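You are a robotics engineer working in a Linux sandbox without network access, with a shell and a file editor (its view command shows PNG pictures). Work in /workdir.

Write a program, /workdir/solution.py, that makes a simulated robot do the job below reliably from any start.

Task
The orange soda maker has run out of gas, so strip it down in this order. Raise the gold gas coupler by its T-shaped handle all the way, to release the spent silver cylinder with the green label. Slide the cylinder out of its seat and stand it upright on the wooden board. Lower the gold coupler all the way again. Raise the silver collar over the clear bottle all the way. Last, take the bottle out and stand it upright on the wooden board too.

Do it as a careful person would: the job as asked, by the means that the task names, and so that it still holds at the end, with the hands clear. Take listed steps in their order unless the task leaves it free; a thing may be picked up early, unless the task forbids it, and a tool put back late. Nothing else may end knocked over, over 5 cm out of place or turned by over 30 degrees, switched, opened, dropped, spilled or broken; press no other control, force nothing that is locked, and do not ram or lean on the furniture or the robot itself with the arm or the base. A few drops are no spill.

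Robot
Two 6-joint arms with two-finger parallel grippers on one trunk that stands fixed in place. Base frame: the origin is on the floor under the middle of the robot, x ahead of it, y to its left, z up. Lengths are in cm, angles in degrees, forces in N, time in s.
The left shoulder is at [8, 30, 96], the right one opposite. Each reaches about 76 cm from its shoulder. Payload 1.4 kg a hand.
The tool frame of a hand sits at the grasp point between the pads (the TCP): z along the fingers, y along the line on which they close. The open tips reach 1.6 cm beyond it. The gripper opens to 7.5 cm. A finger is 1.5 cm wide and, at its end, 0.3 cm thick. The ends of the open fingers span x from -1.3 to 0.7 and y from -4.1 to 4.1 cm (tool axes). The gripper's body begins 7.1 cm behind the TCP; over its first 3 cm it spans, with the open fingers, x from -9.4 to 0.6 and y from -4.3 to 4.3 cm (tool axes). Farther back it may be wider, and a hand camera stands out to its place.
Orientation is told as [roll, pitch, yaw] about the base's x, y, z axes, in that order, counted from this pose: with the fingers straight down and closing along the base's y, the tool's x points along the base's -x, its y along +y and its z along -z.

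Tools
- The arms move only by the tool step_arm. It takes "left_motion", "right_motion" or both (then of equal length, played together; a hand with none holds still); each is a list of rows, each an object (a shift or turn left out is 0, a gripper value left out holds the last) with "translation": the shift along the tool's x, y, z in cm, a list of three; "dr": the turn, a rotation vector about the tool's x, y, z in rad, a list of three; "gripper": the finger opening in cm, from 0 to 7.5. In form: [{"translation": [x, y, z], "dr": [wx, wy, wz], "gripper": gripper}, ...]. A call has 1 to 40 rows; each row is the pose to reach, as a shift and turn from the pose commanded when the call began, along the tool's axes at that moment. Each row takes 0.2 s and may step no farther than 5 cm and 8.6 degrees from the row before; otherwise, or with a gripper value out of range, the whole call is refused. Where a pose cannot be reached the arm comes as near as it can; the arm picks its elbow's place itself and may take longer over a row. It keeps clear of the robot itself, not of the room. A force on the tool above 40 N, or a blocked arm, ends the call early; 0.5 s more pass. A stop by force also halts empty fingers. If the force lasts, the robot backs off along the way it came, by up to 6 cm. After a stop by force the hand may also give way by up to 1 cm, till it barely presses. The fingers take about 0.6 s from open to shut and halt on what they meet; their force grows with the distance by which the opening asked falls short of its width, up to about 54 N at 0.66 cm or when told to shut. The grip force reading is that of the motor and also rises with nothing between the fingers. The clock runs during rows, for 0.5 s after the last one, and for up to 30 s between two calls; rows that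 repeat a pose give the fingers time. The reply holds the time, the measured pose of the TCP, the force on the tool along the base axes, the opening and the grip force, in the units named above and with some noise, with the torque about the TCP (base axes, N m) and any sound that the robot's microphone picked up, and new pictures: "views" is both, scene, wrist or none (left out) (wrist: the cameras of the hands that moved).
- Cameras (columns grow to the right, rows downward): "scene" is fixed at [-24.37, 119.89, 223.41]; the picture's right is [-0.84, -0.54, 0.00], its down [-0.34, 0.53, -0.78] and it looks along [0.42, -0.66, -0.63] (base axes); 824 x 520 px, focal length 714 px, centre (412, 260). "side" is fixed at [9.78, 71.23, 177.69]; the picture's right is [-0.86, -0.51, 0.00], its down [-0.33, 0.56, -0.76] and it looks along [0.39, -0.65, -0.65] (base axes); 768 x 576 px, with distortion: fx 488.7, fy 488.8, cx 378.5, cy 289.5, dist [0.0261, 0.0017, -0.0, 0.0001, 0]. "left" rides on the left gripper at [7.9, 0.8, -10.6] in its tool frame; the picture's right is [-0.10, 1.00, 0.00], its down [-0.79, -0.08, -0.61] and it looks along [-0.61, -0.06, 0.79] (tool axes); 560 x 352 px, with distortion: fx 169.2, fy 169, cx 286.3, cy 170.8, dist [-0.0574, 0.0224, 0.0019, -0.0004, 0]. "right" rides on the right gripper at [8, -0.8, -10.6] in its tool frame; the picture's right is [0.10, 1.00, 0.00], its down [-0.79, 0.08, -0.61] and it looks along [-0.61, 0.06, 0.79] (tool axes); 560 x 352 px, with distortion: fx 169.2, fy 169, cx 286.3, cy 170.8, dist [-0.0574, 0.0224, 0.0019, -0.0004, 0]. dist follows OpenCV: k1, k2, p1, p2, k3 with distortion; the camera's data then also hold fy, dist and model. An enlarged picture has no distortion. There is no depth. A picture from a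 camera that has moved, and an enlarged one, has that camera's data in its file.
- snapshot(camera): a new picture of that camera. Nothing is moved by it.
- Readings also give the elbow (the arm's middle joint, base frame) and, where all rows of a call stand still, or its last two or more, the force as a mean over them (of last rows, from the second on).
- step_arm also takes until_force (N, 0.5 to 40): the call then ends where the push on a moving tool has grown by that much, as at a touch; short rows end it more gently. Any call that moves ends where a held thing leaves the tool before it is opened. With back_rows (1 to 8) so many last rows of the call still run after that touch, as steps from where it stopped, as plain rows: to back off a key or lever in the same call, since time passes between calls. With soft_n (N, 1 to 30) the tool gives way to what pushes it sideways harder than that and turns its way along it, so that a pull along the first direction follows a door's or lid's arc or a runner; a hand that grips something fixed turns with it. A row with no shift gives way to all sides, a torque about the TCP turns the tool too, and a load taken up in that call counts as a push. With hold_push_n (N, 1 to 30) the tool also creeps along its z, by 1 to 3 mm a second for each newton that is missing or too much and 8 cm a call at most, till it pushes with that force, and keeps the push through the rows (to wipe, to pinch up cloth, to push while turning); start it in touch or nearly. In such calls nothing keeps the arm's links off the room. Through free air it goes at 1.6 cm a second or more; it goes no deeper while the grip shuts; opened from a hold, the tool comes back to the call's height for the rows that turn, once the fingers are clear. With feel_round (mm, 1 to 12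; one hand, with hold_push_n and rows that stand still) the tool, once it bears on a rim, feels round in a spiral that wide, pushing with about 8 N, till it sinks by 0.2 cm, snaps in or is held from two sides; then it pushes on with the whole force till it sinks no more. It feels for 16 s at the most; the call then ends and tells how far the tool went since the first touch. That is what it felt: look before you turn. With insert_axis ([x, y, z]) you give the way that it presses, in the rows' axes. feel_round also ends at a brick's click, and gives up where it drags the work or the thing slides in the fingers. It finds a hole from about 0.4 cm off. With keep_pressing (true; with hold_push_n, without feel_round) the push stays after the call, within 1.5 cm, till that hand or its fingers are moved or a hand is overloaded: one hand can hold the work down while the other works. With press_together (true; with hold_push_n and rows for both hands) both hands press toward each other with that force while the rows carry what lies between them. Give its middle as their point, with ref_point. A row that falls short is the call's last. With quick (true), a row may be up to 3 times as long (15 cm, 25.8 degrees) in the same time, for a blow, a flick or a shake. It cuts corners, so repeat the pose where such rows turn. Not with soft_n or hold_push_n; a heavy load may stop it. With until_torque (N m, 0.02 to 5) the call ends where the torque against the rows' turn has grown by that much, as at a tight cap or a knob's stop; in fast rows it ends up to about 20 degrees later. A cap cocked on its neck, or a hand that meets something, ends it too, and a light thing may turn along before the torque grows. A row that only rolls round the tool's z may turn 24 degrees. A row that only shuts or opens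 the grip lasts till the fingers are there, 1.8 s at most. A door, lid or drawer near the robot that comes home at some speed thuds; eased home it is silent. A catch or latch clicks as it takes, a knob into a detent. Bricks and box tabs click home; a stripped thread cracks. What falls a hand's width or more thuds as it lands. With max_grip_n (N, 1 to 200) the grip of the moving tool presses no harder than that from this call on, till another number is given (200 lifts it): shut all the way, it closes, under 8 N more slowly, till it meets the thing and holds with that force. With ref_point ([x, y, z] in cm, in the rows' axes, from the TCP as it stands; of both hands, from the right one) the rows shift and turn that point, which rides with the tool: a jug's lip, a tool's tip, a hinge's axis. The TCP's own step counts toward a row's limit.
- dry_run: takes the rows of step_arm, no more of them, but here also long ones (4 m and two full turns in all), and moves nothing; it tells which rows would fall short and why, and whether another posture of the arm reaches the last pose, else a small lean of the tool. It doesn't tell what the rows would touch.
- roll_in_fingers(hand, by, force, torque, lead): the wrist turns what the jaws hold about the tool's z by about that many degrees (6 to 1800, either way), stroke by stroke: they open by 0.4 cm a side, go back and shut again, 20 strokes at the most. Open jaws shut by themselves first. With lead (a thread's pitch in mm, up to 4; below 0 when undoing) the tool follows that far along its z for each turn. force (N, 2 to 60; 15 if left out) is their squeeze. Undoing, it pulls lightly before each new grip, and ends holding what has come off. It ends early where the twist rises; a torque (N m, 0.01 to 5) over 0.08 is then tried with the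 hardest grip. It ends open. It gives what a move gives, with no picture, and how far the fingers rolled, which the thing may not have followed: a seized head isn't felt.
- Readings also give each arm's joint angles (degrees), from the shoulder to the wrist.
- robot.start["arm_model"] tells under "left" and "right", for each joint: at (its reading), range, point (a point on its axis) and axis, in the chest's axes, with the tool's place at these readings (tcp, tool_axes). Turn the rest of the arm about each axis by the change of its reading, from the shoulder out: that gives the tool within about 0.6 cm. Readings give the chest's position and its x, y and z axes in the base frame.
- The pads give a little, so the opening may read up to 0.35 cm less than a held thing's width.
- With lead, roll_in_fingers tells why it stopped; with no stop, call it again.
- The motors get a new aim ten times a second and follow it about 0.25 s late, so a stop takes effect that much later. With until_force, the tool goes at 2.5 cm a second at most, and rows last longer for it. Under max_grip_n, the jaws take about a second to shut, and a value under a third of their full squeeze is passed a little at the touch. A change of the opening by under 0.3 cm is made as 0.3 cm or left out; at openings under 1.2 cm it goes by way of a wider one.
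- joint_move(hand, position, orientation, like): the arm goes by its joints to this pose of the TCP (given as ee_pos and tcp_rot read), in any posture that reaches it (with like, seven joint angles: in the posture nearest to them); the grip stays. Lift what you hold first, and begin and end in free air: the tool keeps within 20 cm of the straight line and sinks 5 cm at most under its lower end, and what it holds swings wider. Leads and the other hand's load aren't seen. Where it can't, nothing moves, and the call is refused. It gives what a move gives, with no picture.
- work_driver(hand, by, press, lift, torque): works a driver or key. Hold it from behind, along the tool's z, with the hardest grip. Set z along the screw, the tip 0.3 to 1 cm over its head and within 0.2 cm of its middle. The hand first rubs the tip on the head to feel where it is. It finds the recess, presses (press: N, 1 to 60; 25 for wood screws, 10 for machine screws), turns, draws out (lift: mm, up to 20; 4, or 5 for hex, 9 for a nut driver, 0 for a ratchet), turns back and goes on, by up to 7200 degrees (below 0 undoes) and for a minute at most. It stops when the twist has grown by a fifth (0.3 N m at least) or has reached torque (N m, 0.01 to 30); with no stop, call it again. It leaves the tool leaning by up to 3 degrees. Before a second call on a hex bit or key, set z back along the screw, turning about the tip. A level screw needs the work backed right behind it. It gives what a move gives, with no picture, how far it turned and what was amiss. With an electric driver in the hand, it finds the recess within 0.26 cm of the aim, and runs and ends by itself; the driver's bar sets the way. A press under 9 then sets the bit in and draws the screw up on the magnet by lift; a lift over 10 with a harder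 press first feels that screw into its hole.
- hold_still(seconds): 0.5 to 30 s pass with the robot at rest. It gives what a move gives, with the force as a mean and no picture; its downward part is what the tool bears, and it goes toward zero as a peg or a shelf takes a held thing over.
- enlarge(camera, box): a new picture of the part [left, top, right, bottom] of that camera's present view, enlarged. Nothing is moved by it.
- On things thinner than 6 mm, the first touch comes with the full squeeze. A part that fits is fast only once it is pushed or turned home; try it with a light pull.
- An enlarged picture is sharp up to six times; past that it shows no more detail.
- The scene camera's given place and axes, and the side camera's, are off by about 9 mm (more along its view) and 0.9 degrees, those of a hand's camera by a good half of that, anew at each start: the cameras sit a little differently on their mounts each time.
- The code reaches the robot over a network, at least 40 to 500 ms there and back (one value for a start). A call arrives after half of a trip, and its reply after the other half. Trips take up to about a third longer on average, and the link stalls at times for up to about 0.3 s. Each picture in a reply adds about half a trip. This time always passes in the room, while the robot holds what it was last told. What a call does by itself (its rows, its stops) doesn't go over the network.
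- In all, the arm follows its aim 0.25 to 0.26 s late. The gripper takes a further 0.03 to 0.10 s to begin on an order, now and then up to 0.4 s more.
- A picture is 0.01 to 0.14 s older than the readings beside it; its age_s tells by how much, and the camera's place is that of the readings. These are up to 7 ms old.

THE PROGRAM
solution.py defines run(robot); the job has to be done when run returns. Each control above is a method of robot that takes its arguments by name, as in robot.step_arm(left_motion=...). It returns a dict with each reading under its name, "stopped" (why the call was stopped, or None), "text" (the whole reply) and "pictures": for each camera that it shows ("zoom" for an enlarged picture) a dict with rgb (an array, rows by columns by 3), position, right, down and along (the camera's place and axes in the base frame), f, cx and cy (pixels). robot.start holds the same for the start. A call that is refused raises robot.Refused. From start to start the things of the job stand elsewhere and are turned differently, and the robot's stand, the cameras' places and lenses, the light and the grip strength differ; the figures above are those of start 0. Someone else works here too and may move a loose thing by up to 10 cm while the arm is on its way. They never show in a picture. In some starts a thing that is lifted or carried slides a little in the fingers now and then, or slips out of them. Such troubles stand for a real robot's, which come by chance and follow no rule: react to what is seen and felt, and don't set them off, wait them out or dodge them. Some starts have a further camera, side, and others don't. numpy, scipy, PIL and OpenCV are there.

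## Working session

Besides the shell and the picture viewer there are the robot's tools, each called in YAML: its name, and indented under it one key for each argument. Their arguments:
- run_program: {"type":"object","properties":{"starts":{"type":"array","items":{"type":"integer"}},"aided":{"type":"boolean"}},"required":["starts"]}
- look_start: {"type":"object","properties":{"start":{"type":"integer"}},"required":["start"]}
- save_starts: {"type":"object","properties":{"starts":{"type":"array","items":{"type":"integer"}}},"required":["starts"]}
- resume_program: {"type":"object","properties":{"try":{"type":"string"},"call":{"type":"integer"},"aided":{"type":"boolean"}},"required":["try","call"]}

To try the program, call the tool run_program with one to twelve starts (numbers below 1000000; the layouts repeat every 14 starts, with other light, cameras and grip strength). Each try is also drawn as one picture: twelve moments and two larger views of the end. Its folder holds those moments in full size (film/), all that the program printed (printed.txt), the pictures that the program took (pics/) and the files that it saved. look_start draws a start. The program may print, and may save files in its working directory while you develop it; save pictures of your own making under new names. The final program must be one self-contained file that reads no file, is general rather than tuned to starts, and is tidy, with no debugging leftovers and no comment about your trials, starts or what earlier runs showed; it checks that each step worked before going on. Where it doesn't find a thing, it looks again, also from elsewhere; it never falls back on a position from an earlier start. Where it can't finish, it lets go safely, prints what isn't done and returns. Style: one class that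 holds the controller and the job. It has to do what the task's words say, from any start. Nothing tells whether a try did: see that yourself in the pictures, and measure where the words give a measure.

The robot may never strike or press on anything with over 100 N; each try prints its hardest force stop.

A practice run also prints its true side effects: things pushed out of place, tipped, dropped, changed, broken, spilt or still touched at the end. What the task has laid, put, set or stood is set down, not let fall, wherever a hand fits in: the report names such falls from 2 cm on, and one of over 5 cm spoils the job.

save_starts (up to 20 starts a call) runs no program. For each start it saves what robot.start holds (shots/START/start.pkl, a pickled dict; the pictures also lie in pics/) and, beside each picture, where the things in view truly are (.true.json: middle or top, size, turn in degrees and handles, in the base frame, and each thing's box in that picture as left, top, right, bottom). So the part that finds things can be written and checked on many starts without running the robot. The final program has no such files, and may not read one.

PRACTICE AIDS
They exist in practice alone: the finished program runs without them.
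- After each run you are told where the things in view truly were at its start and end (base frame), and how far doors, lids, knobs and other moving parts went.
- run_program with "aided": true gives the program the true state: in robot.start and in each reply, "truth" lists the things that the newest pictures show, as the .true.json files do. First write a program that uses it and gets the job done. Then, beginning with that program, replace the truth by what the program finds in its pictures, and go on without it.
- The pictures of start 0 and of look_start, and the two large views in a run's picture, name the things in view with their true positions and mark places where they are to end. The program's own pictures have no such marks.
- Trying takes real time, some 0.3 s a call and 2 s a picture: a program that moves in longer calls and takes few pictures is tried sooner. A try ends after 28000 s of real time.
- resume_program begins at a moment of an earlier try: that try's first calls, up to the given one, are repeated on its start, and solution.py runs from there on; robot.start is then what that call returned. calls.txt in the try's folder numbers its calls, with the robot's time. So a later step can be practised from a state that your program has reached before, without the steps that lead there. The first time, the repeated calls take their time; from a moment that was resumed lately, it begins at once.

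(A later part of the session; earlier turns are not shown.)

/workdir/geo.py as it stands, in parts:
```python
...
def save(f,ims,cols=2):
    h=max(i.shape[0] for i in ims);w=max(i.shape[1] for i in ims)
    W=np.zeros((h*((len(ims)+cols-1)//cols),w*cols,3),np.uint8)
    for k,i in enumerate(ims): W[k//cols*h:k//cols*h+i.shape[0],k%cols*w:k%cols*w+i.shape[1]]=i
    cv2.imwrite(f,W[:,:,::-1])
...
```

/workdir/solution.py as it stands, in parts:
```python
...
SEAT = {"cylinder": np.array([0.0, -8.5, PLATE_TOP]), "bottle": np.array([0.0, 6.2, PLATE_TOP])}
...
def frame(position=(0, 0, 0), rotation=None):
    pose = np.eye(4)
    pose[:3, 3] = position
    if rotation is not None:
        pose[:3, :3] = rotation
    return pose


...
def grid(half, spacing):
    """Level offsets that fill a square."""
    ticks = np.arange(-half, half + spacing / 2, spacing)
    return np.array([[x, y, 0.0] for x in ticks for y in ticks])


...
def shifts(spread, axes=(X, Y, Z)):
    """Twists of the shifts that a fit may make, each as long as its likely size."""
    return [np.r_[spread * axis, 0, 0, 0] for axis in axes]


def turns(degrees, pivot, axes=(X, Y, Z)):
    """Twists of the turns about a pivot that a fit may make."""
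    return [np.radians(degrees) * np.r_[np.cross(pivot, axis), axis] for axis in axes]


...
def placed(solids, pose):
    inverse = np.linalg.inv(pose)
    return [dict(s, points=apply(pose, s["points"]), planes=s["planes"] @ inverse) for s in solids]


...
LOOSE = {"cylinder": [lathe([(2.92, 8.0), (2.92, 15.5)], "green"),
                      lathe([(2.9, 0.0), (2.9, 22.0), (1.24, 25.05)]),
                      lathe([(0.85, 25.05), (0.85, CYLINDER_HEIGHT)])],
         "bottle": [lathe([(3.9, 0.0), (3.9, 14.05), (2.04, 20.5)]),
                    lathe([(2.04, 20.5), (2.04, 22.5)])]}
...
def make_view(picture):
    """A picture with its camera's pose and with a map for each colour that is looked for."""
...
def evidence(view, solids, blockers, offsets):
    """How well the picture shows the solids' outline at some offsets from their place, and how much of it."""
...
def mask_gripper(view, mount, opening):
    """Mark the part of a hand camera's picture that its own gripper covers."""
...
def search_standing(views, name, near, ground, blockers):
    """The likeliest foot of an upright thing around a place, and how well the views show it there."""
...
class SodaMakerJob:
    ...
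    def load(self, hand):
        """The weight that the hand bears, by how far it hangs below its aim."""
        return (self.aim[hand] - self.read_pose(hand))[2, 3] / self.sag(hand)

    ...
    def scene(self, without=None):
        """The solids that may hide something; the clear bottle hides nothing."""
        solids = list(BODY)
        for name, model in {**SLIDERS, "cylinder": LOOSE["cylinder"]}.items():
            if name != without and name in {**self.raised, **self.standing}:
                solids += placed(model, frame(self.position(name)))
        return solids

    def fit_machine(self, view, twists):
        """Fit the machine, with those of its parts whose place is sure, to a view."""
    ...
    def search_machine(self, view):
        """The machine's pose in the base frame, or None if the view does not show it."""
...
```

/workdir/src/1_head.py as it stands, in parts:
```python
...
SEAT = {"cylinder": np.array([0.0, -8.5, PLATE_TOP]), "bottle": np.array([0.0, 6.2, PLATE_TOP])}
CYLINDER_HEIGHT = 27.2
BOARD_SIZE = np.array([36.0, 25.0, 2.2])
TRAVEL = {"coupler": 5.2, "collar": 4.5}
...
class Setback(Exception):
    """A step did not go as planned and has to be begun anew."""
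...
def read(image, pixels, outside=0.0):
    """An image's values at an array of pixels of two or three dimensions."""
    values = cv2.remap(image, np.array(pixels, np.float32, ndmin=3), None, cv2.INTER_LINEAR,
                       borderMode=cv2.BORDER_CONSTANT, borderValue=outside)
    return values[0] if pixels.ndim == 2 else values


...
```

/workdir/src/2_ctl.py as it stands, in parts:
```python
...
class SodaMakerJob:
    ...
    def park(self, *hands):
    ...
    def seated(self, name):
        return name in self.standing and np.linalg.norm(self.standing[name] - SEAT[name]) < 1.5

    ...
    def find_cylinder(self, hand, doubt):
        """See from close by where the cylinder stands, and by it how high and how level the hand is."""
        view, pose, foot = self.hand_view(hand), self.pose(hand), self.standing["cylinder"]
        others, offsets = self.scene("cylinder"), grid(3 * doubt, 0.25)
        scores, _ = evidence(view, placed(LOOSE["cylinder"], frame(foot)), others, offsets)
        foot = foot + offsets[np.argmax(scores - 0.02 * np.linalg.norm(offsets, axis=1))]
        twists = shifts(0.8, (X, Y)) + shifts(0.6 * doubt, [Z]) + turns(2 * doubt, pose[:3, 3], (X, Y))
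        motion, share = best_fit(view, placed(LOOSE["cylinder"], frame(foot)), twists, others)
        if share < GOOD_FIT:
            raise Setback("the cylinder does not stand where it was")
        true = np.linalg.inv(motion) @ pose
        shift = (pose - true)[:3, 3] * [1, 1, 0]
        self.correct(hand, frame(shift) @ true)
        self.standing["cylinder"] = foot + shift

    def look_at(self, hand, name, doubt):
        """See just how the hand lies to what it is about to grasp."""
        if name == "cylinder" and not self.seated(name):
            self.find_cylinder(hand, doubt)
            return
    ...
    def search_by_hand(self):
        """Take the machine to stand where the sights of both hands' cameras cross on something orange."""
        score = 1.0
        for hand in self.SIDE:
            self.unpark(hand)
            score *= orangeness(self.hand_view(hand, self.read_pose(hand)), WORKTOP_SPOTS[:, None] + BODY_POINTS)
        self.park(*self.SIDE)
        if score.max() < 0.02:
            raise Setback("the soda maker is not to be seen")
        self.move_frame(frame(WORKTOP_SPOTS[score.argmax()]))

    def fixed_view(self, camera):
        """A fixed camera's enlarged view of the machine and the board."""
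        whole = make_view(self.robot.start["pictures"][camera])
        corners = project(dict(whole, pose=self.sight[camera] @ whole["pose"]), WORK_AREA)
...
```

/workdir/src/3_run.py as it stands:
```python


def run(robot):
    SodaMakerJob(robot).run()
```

```bash
cd /workdir && ls runs/053_start1024 runs/053_start1024/pics runs/053_start1024/film | head -220 | tr '\n' ' '; echo; sed -n 68,140p runs/053_start1024/calls.txt | cut -c1-200; cat src/dev.py
```

```text
runs/053_start1024: calls.txt film film.png pics printed.txt solution.py  runs/053_start1024/film: 00_0s.png 01_20s.png 02_59s.png 03_86s.png 04_130s.png 05_164s.png 06_236s.png 07_283s.png 08_397s.png 09_494s.png 10_650s.png 11_698s.png  runs/053_start1024/pics: 000_left.json 000_left.png 000_right.json 000_right.png 000_scene.json 000_scene.png 000_side.json 000_side.png 002_side.json 002_side.png 004_zoom.json 004_zoom.png 005_scene.json 005_scene.png 006_zoom.json 006_zoom.png 010_left.json 010_left.png 014_left.json 014_left.png 018_left.json 018_left.png 026_right.json 026_right.png 030_right.json 030_right.png 032_right.json 032_right.png 070_right.json 070_right.png 074_zoom.json 074_zoom.png 075_zoom.json 075_zoom.png 079_right.json 079_right.png 081_right.json 081_right.png 085_right.json 085_right.png 092_right.json 092_right.png 103_zoom.json 103_zoom.png 104_zoom.json 104_zoom.png 108_left.json 108_left.png 110_left.json 110_left.png 114_right.json 114_right.png 119_right.json 119_right.png 121_right.json 121_right.png 126_right.json 126_right.png 128_right.json 128_right.png 135_zoom.json 135_zoom.png 136_side.json 136_side.png 138_zoom.json 138_zoom.png 139_zoom.json 139_zoom.png 140_scene.json 140_scene.png 141_zoom.json 141_zoom.png 144_right.json 144_right.png 147_right.json 147_right.png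 150_right.json 150_right.png 154_right.json 154_right.png 163_right.json 163_right.png 166_right.json 166_right.png 172_zoom.json 172_zoom.png 173_zoom.json 173_zoom.png 176_left.json 176_left.png 178_left.json 178_left.png 182_right.json 182_right.png 186_zoom.json 186_zoom.png 187_zoom.json 187_zoom.png 190_left.json 190_left.png 193_right.json 193_right.png 196_right.json 196_right.png 198_zoom.json 198_zoom.png 199_zoom.json 199_zoom.png 201_left.json 201_left.png 205_right.json 205_right.png 207_right.json 207_right.png 209_zoom.json 209_zoom.png 210_zoom.json 210_zoom.png 213_left.json 213_left.png 216_right.json 216_right.png 218_right.json 218_right.png 221_zoom.json 221_zoom.png 222_zoom.json 222_zoom.png 224_left.json 224_left.png 226_left.json 226_left.png 229_right.json 229_right.png 232_right.json 232_right.png 234_zoom.json 234_zoom.png 235_zoom.json 235_zoom.png 237_left.json 237_left.png 241_right.json 241_right.png 243_right.json 243_right.png 245_zoom.json 245_zoom.png 246_zoom.json 246_zoom.png 248_left.json 248_left.png 252_right.json 252_right.png 254_right.json 254_right.png 256_zoom.json 256_zoom.png 257_zoom.json 257_zoom.png 259_left.json 259_left.png 265_right.json 265_right.png 267_right.json 267_right.png 269_zoom.json 269_zoom.png 270_zoom.json 270_zoom.png 273_left.json 273_left.png 276_right.json 276_right.png 278_right.json 278_right.png 280_zoom.json 280_zoom.png 281_zoom.json 281_zoom.png 283_left.json 283_left.png 287_right.json 287_right.png 289_right.json 289_right.png 291_zoom.json 291_zoom.png 292_zoom.json 292_zoom.png 294_left.json 294_left.png 298_right.json 298_right.png 300_right.json 300_right.png 302_zoom.json 
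68 154.6 s step_arm
69 155.9 s step_arm
70 157.1 s step_arm
71 159.2 s step_arm
72 160.3 s step_arm
73 164.3 s step_arm
74 165.5 s step_arm
75 166.8 s step_arm
76 169.4 s step_arm
77 175.2 s step_arm
78 176.3 s joint_move
79 176.8 s enlarge
80 177.8 s enlarge
81 183.0 s step_arm
82 184.7 s step_arm
83 185.9 s step_arm
84 189.8 s step_arm
85 191.0 s step_arm
86 198.0 s step_arm
87 201.7 s step_arm
88 202.8 s step_arm
89 207.8 s step_arm
90 211.4 s step_arm
91 214.0 s step_arm
92 215.1 s step_arm
93 217.3 s step_arm
94 218.4 s step_arm
95 220.1 s step_arm
96 222.0 s step_arm
97 223.4 s step_arm
98 224.6 s step_arm
99 233.4 s step_arm
100 234.6 s step_arm
101 236.4 s step_arm
102 237.6 s step_arm
103 239.4 s step_arm
104 241.9 s step_arm
105 247.7 s step_arm
106 248.2 s enlarge
107 249.1 s snapshot
108 250.4 s enlarge
109 251.4 s enlarge
110 252.3 s snapshot
111 253.7 s enlarge
112 258.8 s step_arm
113 262.3 s step_arm
114 263.5 s step_arm
115 267.6 s step_arm
116 268.7 s step_arm
117 270.8 s step_arm
118 271.9 s step_arm
119 273.1 s step_arm
120 274.9 s step_arm
121 276.9 s step_arm
122 278.2 s step_arm
123 279.4 s step_arm
124 281.5 s step_arm
125 282.7 s step_arm
126 283.9 s step_arm
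127 285.0 s step_arm
128 291.7 s step_arm
129 293.3 s step_arm
130 294.9 s step_arm
131 296.0 s step_arm
132 304.2 s step_arm
133 305.4 s step_arm
134 307.3 s step_arm
135 308.4 s step_arm
136 309.8 s step_arm
137 312.4 s step_arm
138 319.6 s step_arm
139 320.1 s enlarge
140 321.0 s enlarge


# ======================= development only
import pickle, time, traceback
np.set_printoptions(precision=2, suppress=True, linewidth=190)
_LOG = open('log.txt', 'w')
def log(*a, **k):
    print(*a, file=_LOG, flush=True, **k)
def ypr(R): return Rotation.from_matrix(R @ turn(Y, 90).T).as_euler('ZYX', degrees=True).round(1)
def draw(view, solids, name):
    im = np.clip(np.exp(view['log']) - 15, 0, 255); im = (255 * (im / 255) ** .7).astype(np.uint8)
    im = cv2.resize(im, None, fx=2, fy=2, interpolation=cv2.INTER_CUBIC)
    P = outline(view, solids)[0]
    if len(P):
        for u, v in (project(view, P) * 2 + .5): cv2.circle(im, (int(u * 16), int(v * 16)), 12, (0, 255, 255), -1, cv2.LINE_AA, 4)
    cv2.imwrite(name, im[:, :, ::-1], [cv2.IMWRITE_JPEG_QUALITY, 85])
_best_fit, _make_view, _search_standing, _search_board = best_fit, make_view, search_standing, search_board
JOB = []
HIDE_SIDE = False
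BLIND = False
def make_view(pic): return dict(_make_view(pic), pic=pic)
def dump(kind, view, **k):
    s = JOB[0]; s.fits += 1; name = '%s%03d_%02d' % (kind, s.n, s.fits)
    pickle.dump(dict(pic=view['pic'], pose=view['pose'], clear=view['clear'] > 0, T=dict(s.T), **k), open(name + '.pkl', 'wb'))
    return name
def best_fit(view, solids, twists, blockers=()):
    t = time.process_time(); motion, share = _best_fit(view, solids, twists, blockers)
    eye = view['pose'][:3, 3] + 13 * view['pose'][:3, 2] if view['pose'][2, 3] < 50 else np.zeros(3)
    name = dump('fit', view, solids=solids, twists=twists, blockers=blockers, motion=motion, share=share)
    log('   %s share %.2f moved' % (name, share), (apply(motion, eye) - eye).round(1), np.degrees(rotvec(motion[:3, :3])).round(1), '%.1fs' % (time.process_time() - t))
    draw(view, placed(solids, motion), name + '.jpg')
    return motion, share
def search_standing(views, n, near, ground, blockers):
    t = time.process_time(); foot, q = _search_standing(views, n, near, ground, blockers); s = JOB[0]
    for view in views: name = dump('thing', view, name=n, near=near, board=s.board, blockers=blockers, foot=foot, q=q, true=s.true_foot(n))
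    log('   %s %s at' % (name, n), foot.round(1), 'q%.2f' % q, 'true', s.true_foot(n), '%.1fs' % (time.process_time() - t))
    return foot, q
def search_board(view, blockers, centre, radius):
    t = time.process_time(); b, q = _search_board(view, blockers, centre, radius); s = JOB[0]; T = s.T.get('wooden board')
    name = dump('board', view, blockers=blockers, board=b, q=q)
    log('   %s' % name, b[:2, 3].round(1), round(np.degrees(np.arctan2(b[1, 0], b[0, 0])) % 180), 'q%.2f' % q, 'true', s.rel(T['centre'])[:2].round(1) if T else '', round((T['yaw'] - s.T['soda maker']['yaw']) % 180) if T else '', '%.1fs' % (time.process_time() - t))
    return b, q
class Spy:
    def __init__(s, robot):
        s.r = robot; s.n = 0; s.T = {}; s.note(robot.start); s.start = dict(robot.start)
        if HIDE_SIDE: s.start['pictures'] = {k: v for k, v in robot.start['pictures'].items() if k != 'side'}
    def note(s, r):
        t = r.get('truth')
        if t: s.T.update({x['name']: x for x in (t if isinstance(t, list) else t['things'])})
    def __getattr__(s, k):
        f = getattr(s.r, k)
        if k in ('start', 'Refused'): return f
        def g(**a):
            r = f(**a); s.n += 1; s.note(r)
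            if BLIND and k in ('snapshot', 'enlarge'):
                for p in r['pictures'].values(): p['rgb'] = p['rgb'] * 0 + 90
            return r
        return g
class Dev(SodaMakerJob):
    fits = 0
    n = property(lambda s: s.robot.n); T = property(lambda s: s.robot.T)
    def __init__(s, robot):
        JOB.append(s); log('cameras', list(Spy(robot).start['pictures']), np.round(robot.start['pictures']['scene']['position'])); super().__init__(Spy(robot))
    def rel(s, p):
        m = s.T['soda maker']; return turn(Z, 180 - m['yaw']) @ (np.array(p) - m['centre'] + 18.5 * Z)
    def true_foot(s, n):
        k, h = {'cylinder': ('gas cylinder', 13.6), 'bottle': ('soda bottle', 11.25)}[n]
        return (s.rel(s.T[k]['centre']) - h * Z).round(1) if k in s.T and 'soda maker' in s.T else None
    def tru(s):
        T = s.T
        if 'soda maker' not in T: return ''
        return '| m%st%s y%s cp %s col %s cyl%st%s bot%st%s' % (np.array(T['soda maker']['centre'])[:2].round(1), T['soda maker']['tilt'], round(T['soda maker']['yaw'] % 360 - 180), T.get('gas coupler', {}).get('now'), T.get('soda maker collar', {}).get('now'), s.true_foot('cylinder'), T.get('gas cylinder', {}).get('tilt'), s.true_foot('bottle'), T.get('soda bottle', {}).get('tilt'))
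    def step(s, rows, **o):
        r = super().step(rows, **o)
        extra = [l[:250] for l in r['text'].split('\n') if not l.startswith(('time', 'left_', 'right_', 'chest', 'stopped', 'stops so', 'truth')) and 'joints allow' not in l and l.strip()]
        for hand in rows:
            P = s.pose(hand) if s.machine is not None else s.read_pose(hand); last = rows[hand][-1]
            lag = difference(s.read_pose(hand), s.aim[hand] @ frame(last.get('translation', [0, 0, 0]), Rotation.from_rotvec(last.get('dr', [0, 0, 0])).as_matrix()))
            log('%d %.0fs %s n%d' % (s.n, r['time'], hand[0], len(rows[hand])), P[:3, 3].round(1), ypr(P[:3, :3]).round().astype(int), 'lag', lag[:3].round(1), 'F%s w%.2f' % (np.array(r[hand + '_ft_force']).round().astype(int), r[hand + '_grip_width']), ('!! %s %s' % (r['stopped'] or '', extra or '')) if r['stopped'] or extra else '', s.tru())
        return r
def _trace(name):
    f = getattr(SodaMakerJob, name)
    def g(s, *a, **k):
        if name not in ('hop', 'find_held', 'look_at', 'weigh'): log('>>', name, *[x.round(1) if isinstance(x, np.ndarray) else round(x, 1) if isinstance(x, float) else x for x in a if isinstance(x, (str, float, int)) or (isinstance(x, np.ndarray) and x.ndim == 1 and name == 'carry')], '@%d' % s.n)
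        try: r = f(s, *a, **k)
        except Setback as e: log('!! setback in', name, e); raise
        if name == 'search_machine' and r is not None: log('   machine', r[:3, 3].round(1), np.degrees(rotvec(r[:3, :3])).round(1), s.tru()[:30])
        if name == 'find_slider': log('   seen %.2f' % r, s.tru())
        if name == 'drive': log('   done drive', r, {k: round(v, 2) for k, v in s.raised.items()}, s.effort, s.tru())
        if name in ('release', 'pick', 'weigh', 'hop', 'put_down'): log('   done', name, {k: round(float(v), 1) for k, v in s.weight.items()} if name in ('weigh',) else '', *[s.foot(h).round(1) for h in s.held], s.tru())
        if name == 'look_at' and a[1] != 'column': log('   target', s.position(a[1]).round(1), 'err', s.error[a[0]].round(1))
        return r
    setattr(Dev, name, g)
for _n in ('grasp', 'drive', 'pick', 'release', 'weigh', 'hop', 'carry', 'put_down', 'survey', 'look_at', 'find_slider', 'find_machine', 'search_machine', 'search_by_hand', 'find_held', 'stand_cylinder', 'stand_bottle', 'move_slider'): _trace(_n)
def run(robot):
    try: Dev(robot).run()
    except Exception: log('!!', traceback.format_exc()); print('CRASH', traceback.format_exc()[-600:])
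```

```bash
cd /workdir && python3 -c "
from PIL import Image
d='runs/053_start1024/pics/'
ims=[Image.open(d+n+'.png').convert('RGB') for n in ['074_zoom','075_zoom','079_right','081_right','085_right','092_right']]
print([i.size for i in ims])
W=Image.new('RGB',(1700,1350))
W.paste(ims[0].resize((850,int(850*ims[0].size[1]/ims[0].size[0]))),(0,0))
W.paste(ims[1].resize((850,int(850*ims[1].size[1]/ims[1].size[0]))),(850,0))
for k,i in enumerate(ims[2:]): W.paste(i,(560*(k%3),640+352*(k//3)))
W.save('a.png')
"; cat runs/053_start1024/printed.txt
```

```text
[(768, 576), (824, 520), (560, 352), (560, 352), (560, 352), (560, 352)]
Setback: stopped in row 13 (right hand): the held thing left the tool; the commanded pose is now the measured one
Setback: the cylinder is not to be seen standing
Setback: the cylinder is not to be seen standing
Setback: the cylinder is not to be seen standing
Setback: the cylinder is not to be seen standing
Setback: the cylinder is not to be seen standing
Setback: the cylinder is not to be seen standing
Setback: the cylinder is not to be seen standing
Setback: the cylinder is not to be seen standing
Setback: the cylinder is not to be seen standing
Setback: the cylinder is not to be seen standing
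Setback: the cylinder is not to be seen standing
Setback: the cylinder is not to be seen standing
Not done: stand the cylinder on the board; lower the gas coupler; raise the collar; stand the bottle on the board
```

View /workdir/a.png

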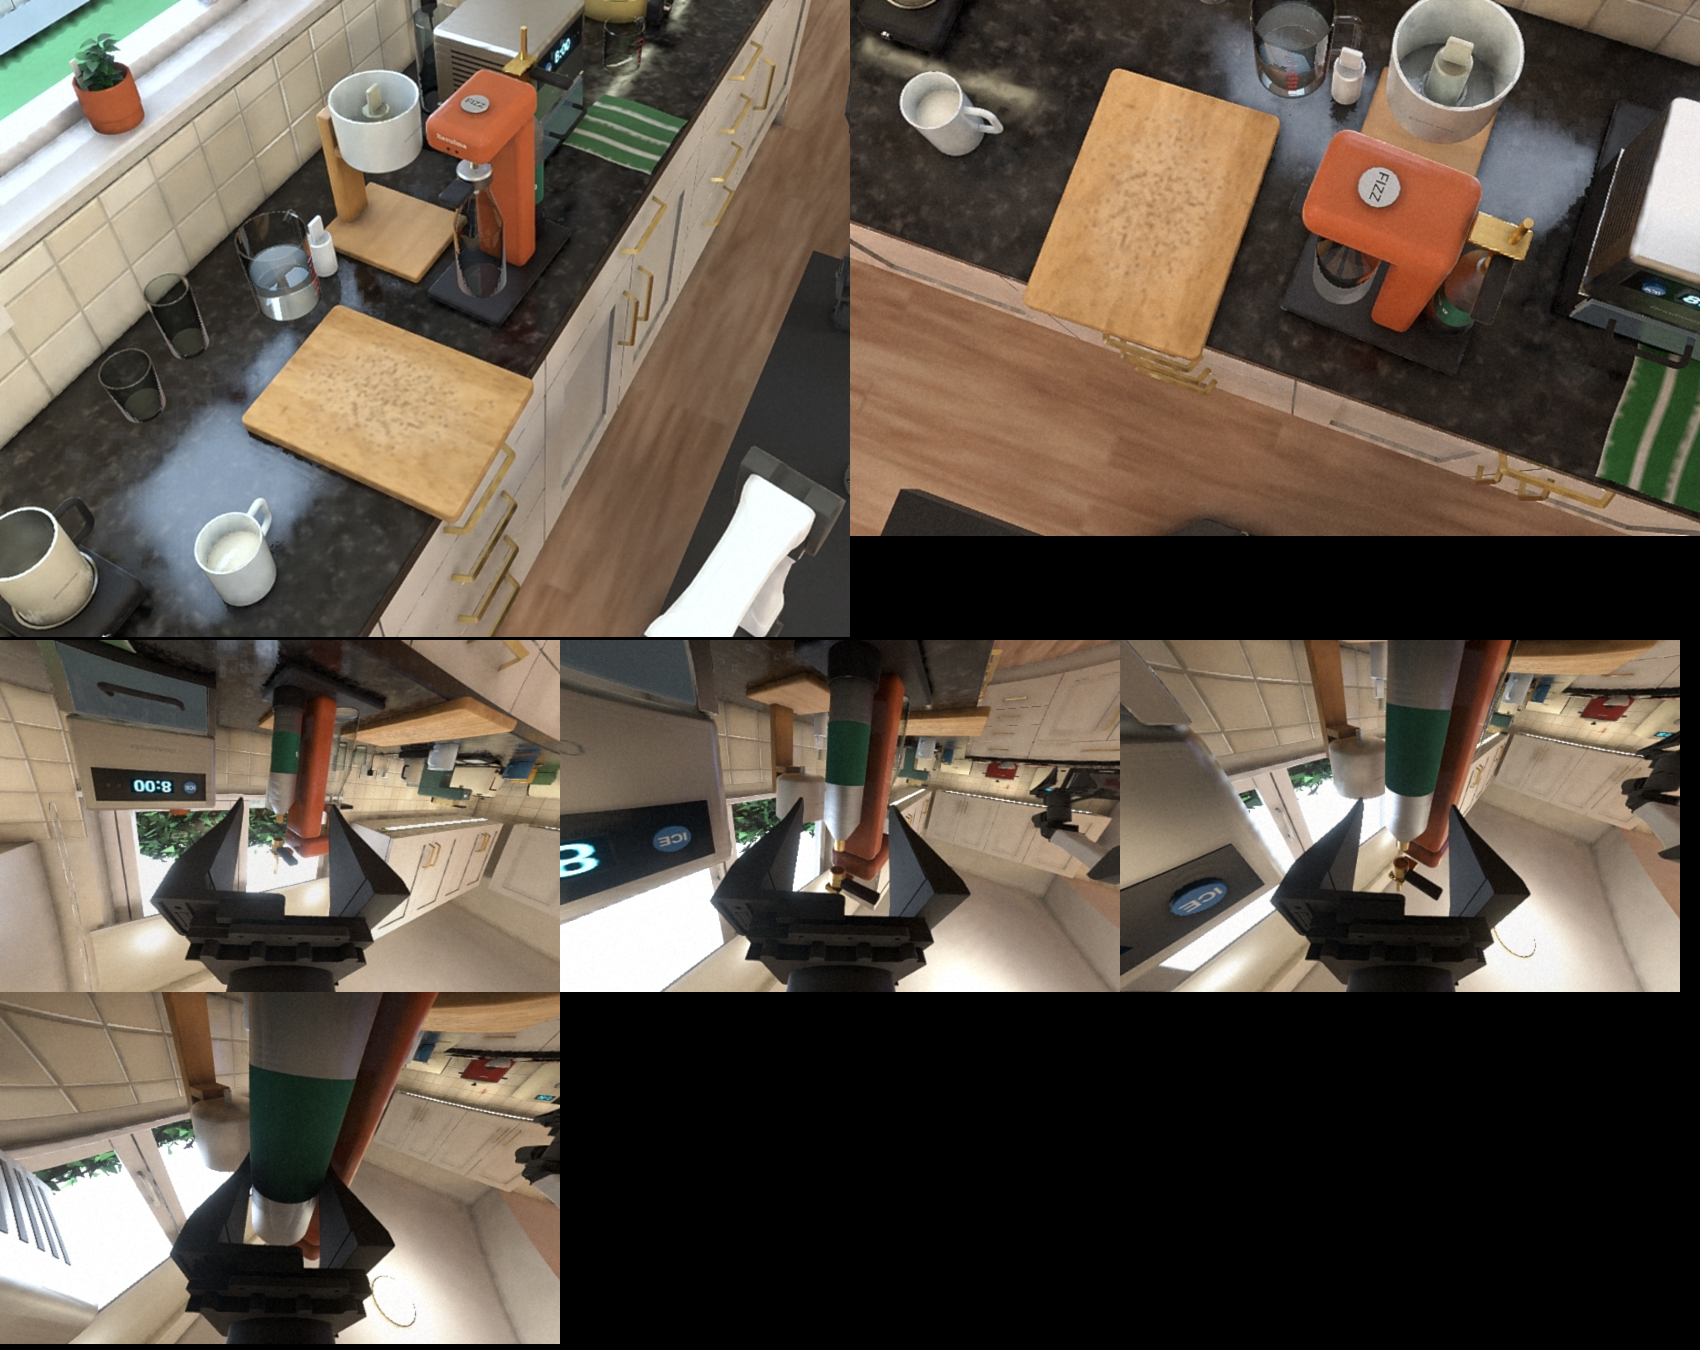

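```bash
cd /workdir && python3 -c "
from PIL import Image
d='runs/053_start1024/pics/'
ims=[Image.open(d+n+'.png').convert('RGB') for n in ['103_zoom','104_zoom','108_left','110_left','114_right','119_right','121_right','126_right']]
print([i.size for i in ims])
W=Image.new('RGB',(1700,1350))
W.paste(ims[0].resize((850,int(850*ims[0].size[1]/ims[0].size[0]))),(0,0))
W.paste(ims[1].resize((850,int(850*ims[1].size[1]/ims[1].size[0]))),(850,0))
for k,i in enumerate(ims[2:]): W.paste(i,(560*(k%3),640+352*(k//3)))
W.save('a.png')
"
```

```text
[(768, 576), (824, 520), (560, 352), (560, 352), (560, 352), (560, 352), (560, 352), (560, 352)]
```

View /workdir/a.png

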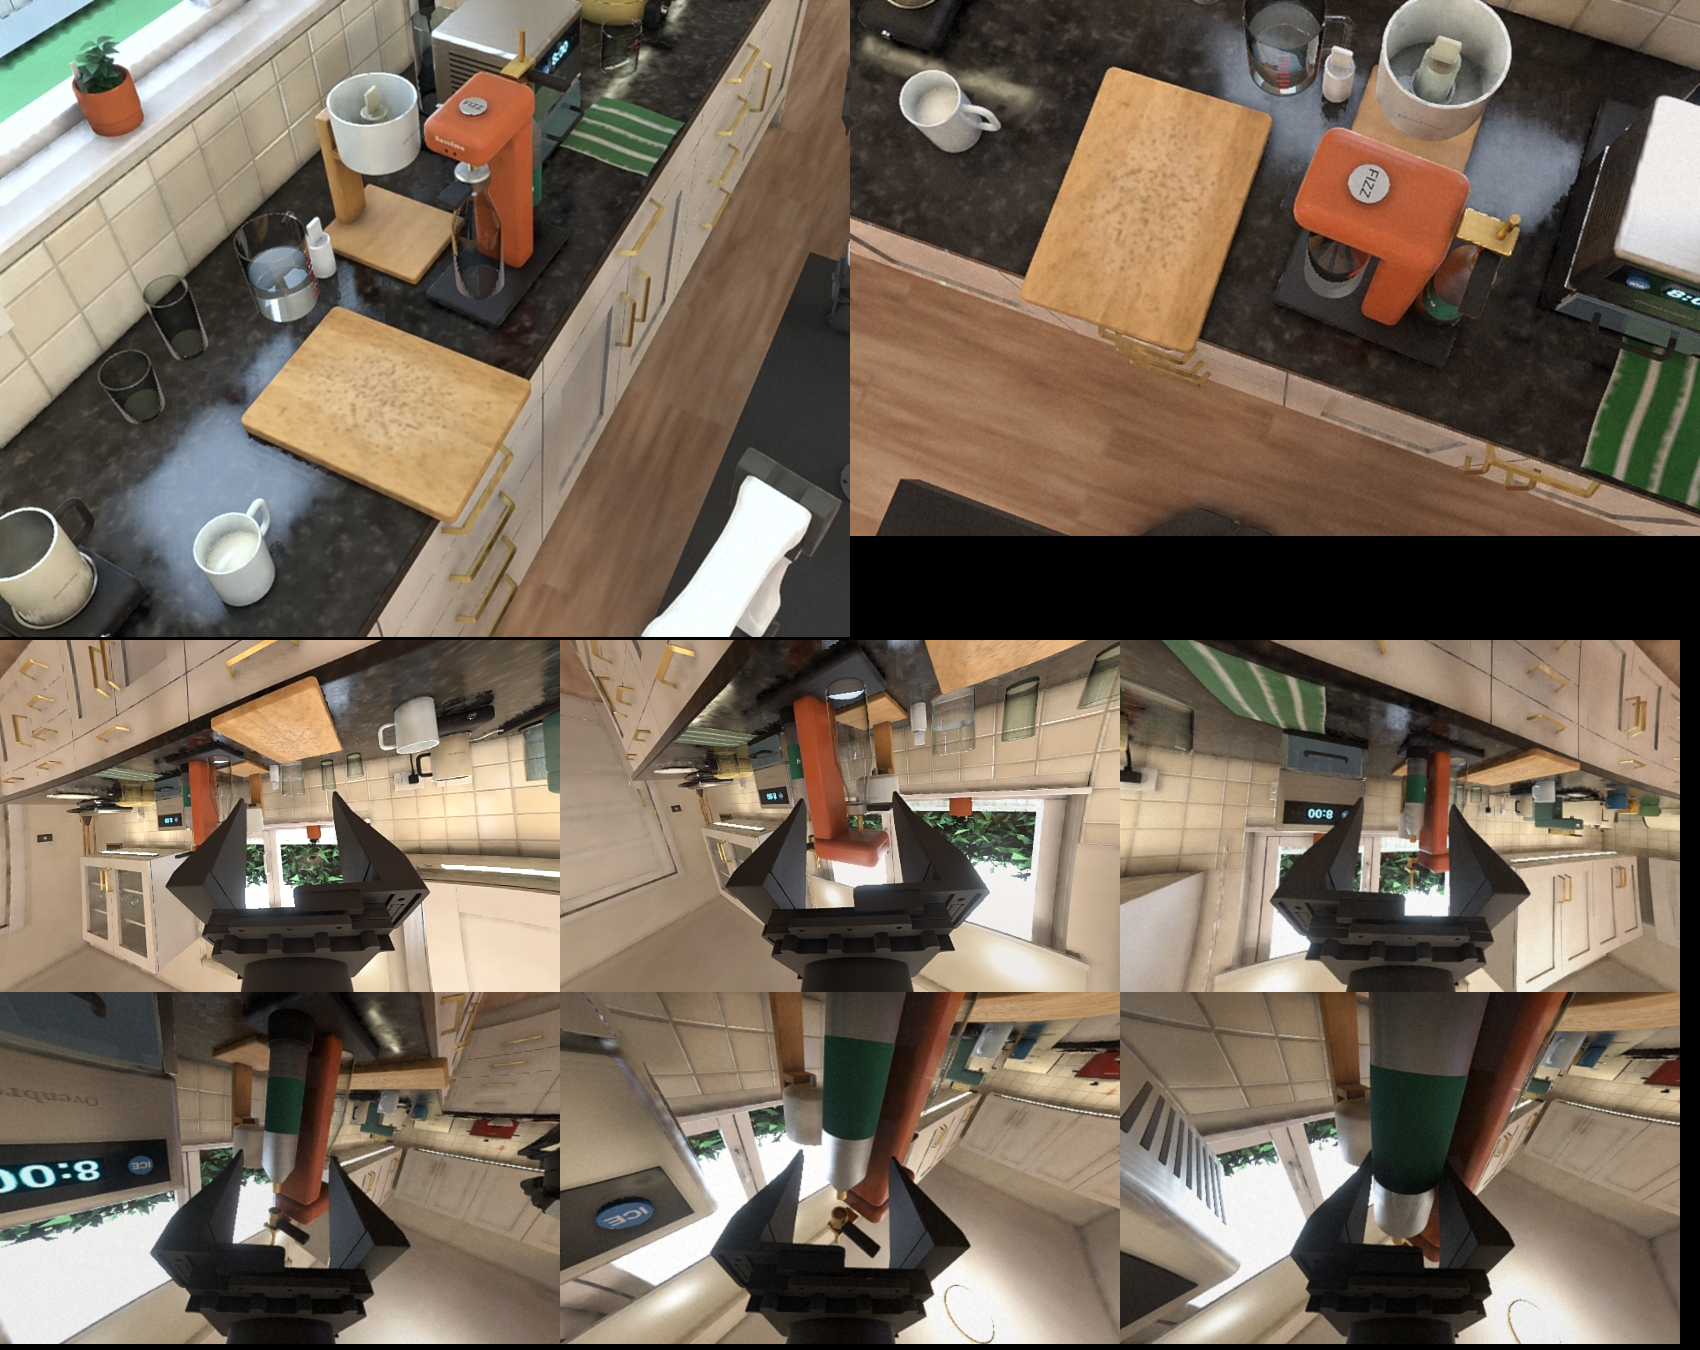

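```bash
cd /workdir && cat final.sh mk.sh && cat runs/053_start1024/pics/114_right.json | head -c 700; echo; cat > t41.py <<'EOF'
import json, numpy as np
from PIL import Image
from solution import *
np.set_printoptions(precision=2, suppress=True)
d='runs/053_start1024/pics/'
def pic(n):
    p=json.load(open(d+n+'.json')); p['rgb']=np.array(Image.open(d+n+'.png').convert('RGB')); return p
J=SodaMakerJob.__new__(SodaMakerJob); J.raised={'coupler':5.2,'collar':0.0}; J.standing={'bottle':SEAT['bottle']}
J.board=frame([0,32,0])
M=J.search_machine(make_view(pic('002_side'))); print(M[:3,3])
for n in ('114_right','079_right'):
    v=make_view(pic(n)); v['pose']=np.linalg.inv(M)@v['pose']
    mount=frame([8,-.8,-10.6],np.array([[.1,1,0],[-.79,.08,-.61],[-.61,.06,.79]]).T)
    mask_gripper(v,mount,7.5)
    m,s=J.fit_machine(v,shifts(1.6)+turns(3.6,v['pose'][:3,3])); v['pose']=np.linalg.inv(m)@v['pose']; print(n,s,v['pose'][:3,3])
    print(search_standing([v],'cylinder',np.array([0,-11.5,1.6]),J.ground,J.scene('cylinder')))
    print('at seat',evidence(v,placed(LOOSE['cylinder'],frame(SEAT['cylinder'])),J.scene('cylinder'),grid(.3,.3)))
EOF
python3 t41.py
```

```text
cat src/1_head.py src/2_ctl.py src/3_run.py > solution.py; python3 -m py_compile solution.py
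cat src/1_head.py src/2_ctl.py src/dev.py > solution.py; python3 -m py_compile solution.py
{"position": [17.88, -40.24, 114.21], "right": [-0.3931, 0.9165, -0.0744], "down": [-0.0164, 0.0739, 0.9971], "along": [0.9194, 0.3932, -0.0141], "f": 169.2, "cx": 286.3, "cy": 170.8, "fy": 169.0, "dist": [-0.0574, 0.0224, 0.0019, -0.0004, 0], "model": "radial", "age_s": 0.12}
[ 62.99 -10.01  92.27]
114_right 0.46630727762803237 [-44.32 -29.57  20.96]
(array([-0.15, -8.65,  1.6 ]), np.float64(0.6824508309364319))
at seat (array([0.76, 0.78, 0.76, 0.73, 0.8 , 0.8 , 0.71, 0.79, 0.82],
      dtype=float32), 1.0)
079_right 0.49539170506912444 [-35.19 -24.83  16.88]
(array([-1.35, -9.25,  1.6 ]), np.float64(0.6947846710681915))
at seat (array([0.82, 0.81, 0.66, 0.82, 0.81, 0.7 , 0.78, 0.81, 0.77],
      dtype=float32), 1.0)
```

```bash
cd /workdir && cp src/1_head.py src/1_head_v9.py && cp src/2_ctl.py src/2_ctl_v9.py && python3 - <<'EOF'
h=open('src/1_head.py').read()
h=h.replace('''CYLINDER_HEIGHT = 27.2
''','''SEAT_RANGE = {"cylinder": 5.0, "bottle": 1.5}  # within which a standing thing can only be in its seat
CYLINDER_HEIGHT = 27.2
''')
open('src/1_head.py','w').write(h)
c=open('src/2_ctl.py').read()
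c=c.replace('''np.linalg.norm(self.standing[name] - SEAT[name]) < 1.5''','''np.linalg.norm(self.standing[name] - SEAT[name]) < SEAT_RANGE[name]''')
c=c.replace('''        self.standing["cylinder"] = foot + shift

''','''        self.standing["cylinder"] = foot + shift
        if self.seated("cylinder"):
            self.unseen.remove("cylinder")
            raise Setback("the cylinder is back in its seat")

''')
open('src/2_ctl.py','w').write(c)
EOF
diff src/1_head_v9.py src/1_head.py; diff src/2_ctl_v9.py src/2_ctl.py; sh final.sh; cat rep.py | head -60
```

```text
23a24
> SEAT_RANGE = {"cylinder": 5.0, "bottle": 1.5}  # within which a standing thing can only be in its seat
249c249
<         return name in self.standing and np.linalg.norm(self.standing[name] - SEAT[name]) < 1.5
---
>         return name in self.standing and np.linalg.norm(self.standing[name] - SEAT[name]) < SEAT_RANGE[name]
359a360,362
>         if self.seated("cylinder"):
>             self.unseen.remove("cylinder")
>             raise Setback("the cylinder is back in its seat")
import re,sys,numpy as np
def vec(s): return np.array([float(v) for v in s.split()])
for d in sys.argv[1:]:
    L=open(d+'/log.txt').read().split('\n'); out=[d.split('/')[-1]]
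    phase=''; m0=None; last=None; touches=[]; shares=[]; strokes=0; tilts=[]
    for l in L:
        if l.startswith('cameras'): out.append(('2' if 'side' in l else '1')+'cam'+('L' if float(l.split('[')[-1].split()[1])>40 else 'R' if float(l.split('[')[-1].split()[1])<-40 else 'O'))
        if l.startswith('>>'):
            w=l.split(); 
            if w[1] in('grasp','drive','carry','release','survey','find_slider','put_down'): phase=w[1]+(':'+w[3][:3] if w[1] in('grasp','drive') else '')
            if w[1]=='drive': strokes=0
        m=re.search(r'\| m\[(.*?)\]t(\d+) y(-?\d+) cp (\S+) col (\S+) cyl\[(.*?)\]t(\d+) bot\[(.*?)\]t(\d+)',l)
        if m:
            p=vec(m[1])
            if m0 is None: m0=p
            if last is not None and np.linalg.norm(p-last)>.25 and not phase.startswith('drive'): touches.append('%s@%s:%.1f'%(phase,l.split()[0],np.linalg.norm(p-last)))
            last=p; yaw=m[3]
        if re.match(r'\d+ \d+s ',l) and phase.startswith('drive'): strokes+=1
        f=re.match(r'\s+(fit\S+) share (\S+)',l)
        if f: shares.append((float(f[2]),f[1]))
        if 'done drive' in l: out.append('%s%s'%('' if 'True' in l else 'FAIL', re.findall(r"\{'coupler': ([\d.]+), 'collar': ([\d.]+)\}",l.replace('np.float64',''))[-1][int(phase.endswith('col'))].replace('.0','N')))
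        if 'done release' in l and m: out.append('rel[%s]'%','.join((m[6] if 'stand_bottle' not in '\n'.join(L[:L.index(l)]) else m[8]).split()))
        if 'done weigh' in l: out.append('w'+'/'.join(re.findall(r': (-?[\d.]+)',l.split('}')[0])))
        t=re.match(r'\s+thing\S+ (\w+) at \[(.*?)\] q(\S+) true \[(.*?)\]',l)
        if t and (float(t[3])<.68 or np.linalg.norm(vec(t[2])-vec(t[4]))>1.2): out.append('%s q%s e%.1f'%(t[1][:3],t[3],np.linalg.norm(vec(t[2])-vec(t[4]))))
        if l.startswith('!! setback in') and ('move_slider' in l or 'stand_' in l or 'survey' in l): out.append('SETBACK('+l[14:60]+')')
    print(' '.join(out),'| moved',(last-m0).round(1) if last is not None else '','yaw',yaw if last is not None else '','| low',[ '%s:%.2f'%(b[3:6],a) for a,b in sorted(shares)[:3]],'| touch',touches)
```

```bash
cd /workdir && python3 - <<'EOF'
c=open('src/2_ctl.py').read()
c=c.replace('''        if self.seated("cylinder"):
            solids += placed(LOOSE["cylinder"], frame(SEAT["cylinder"]))
''','''        if np.array_equal(self.standing.get("cylinder"), SEAT["cylinder"]):
            solids += placed(LOOSE["cylinder"], frame(SEAT["cylinder"]))
''')
c=c.replace('''        self.park(*self.SIDE)
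        if self.seated("cylinder"):
            self.standing["cylinder"] = SEAT["cylinder"]
        if not board_seen:
            raise Setback("the board is not to be seen")
        if self.unseen:
            raise Setback(f"the {min(self.unseen)} is not to be seen standing")
''','''        self.park(*self.SIDE)
        if not board_seen:
            raise Setback("the board is not to be seen")
        if self.unseen:
            raise Setback(f"the {min(self.unseen)} is not to be seen standing")
        if self.seated("cylinder"):
            self.standing["cylinder"] = SEAT["cylinder"]
''')
open('src/2_ctl.py','w').write(c)
EOF
diff src/2_ctl_v9.py src/2_ctl.py; sh final.sh
```

```text
249c249
<         return name in self.standing and np.linalg.norm(self.standing[name] - SEAT[name]) < 1.5
---
>         return name in self.standing and np.linalg.norm(self.standing[name] - SEAT[name]) < SEAT_RANGE[name]
269c269
<         if self.seated("cylinder"):
---
>         if np.array_equal(self.standing.get("cylinder"), SEAT["cylinder"]):
359a360,362
>         if self.seated("cylinder"):
>             self.unseen.remove("cylinder")
>             raise Setback("the cylinder is back in its seat")
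493,494d495
<         if self.seated("cylinder"):
<             self.standing["cylinder"] = SEAT["cylinder"]
498a500,501
>         if self.seated("cylinder"):
>             self.standing["cylinder"] = SEAT["cylinder"]
```

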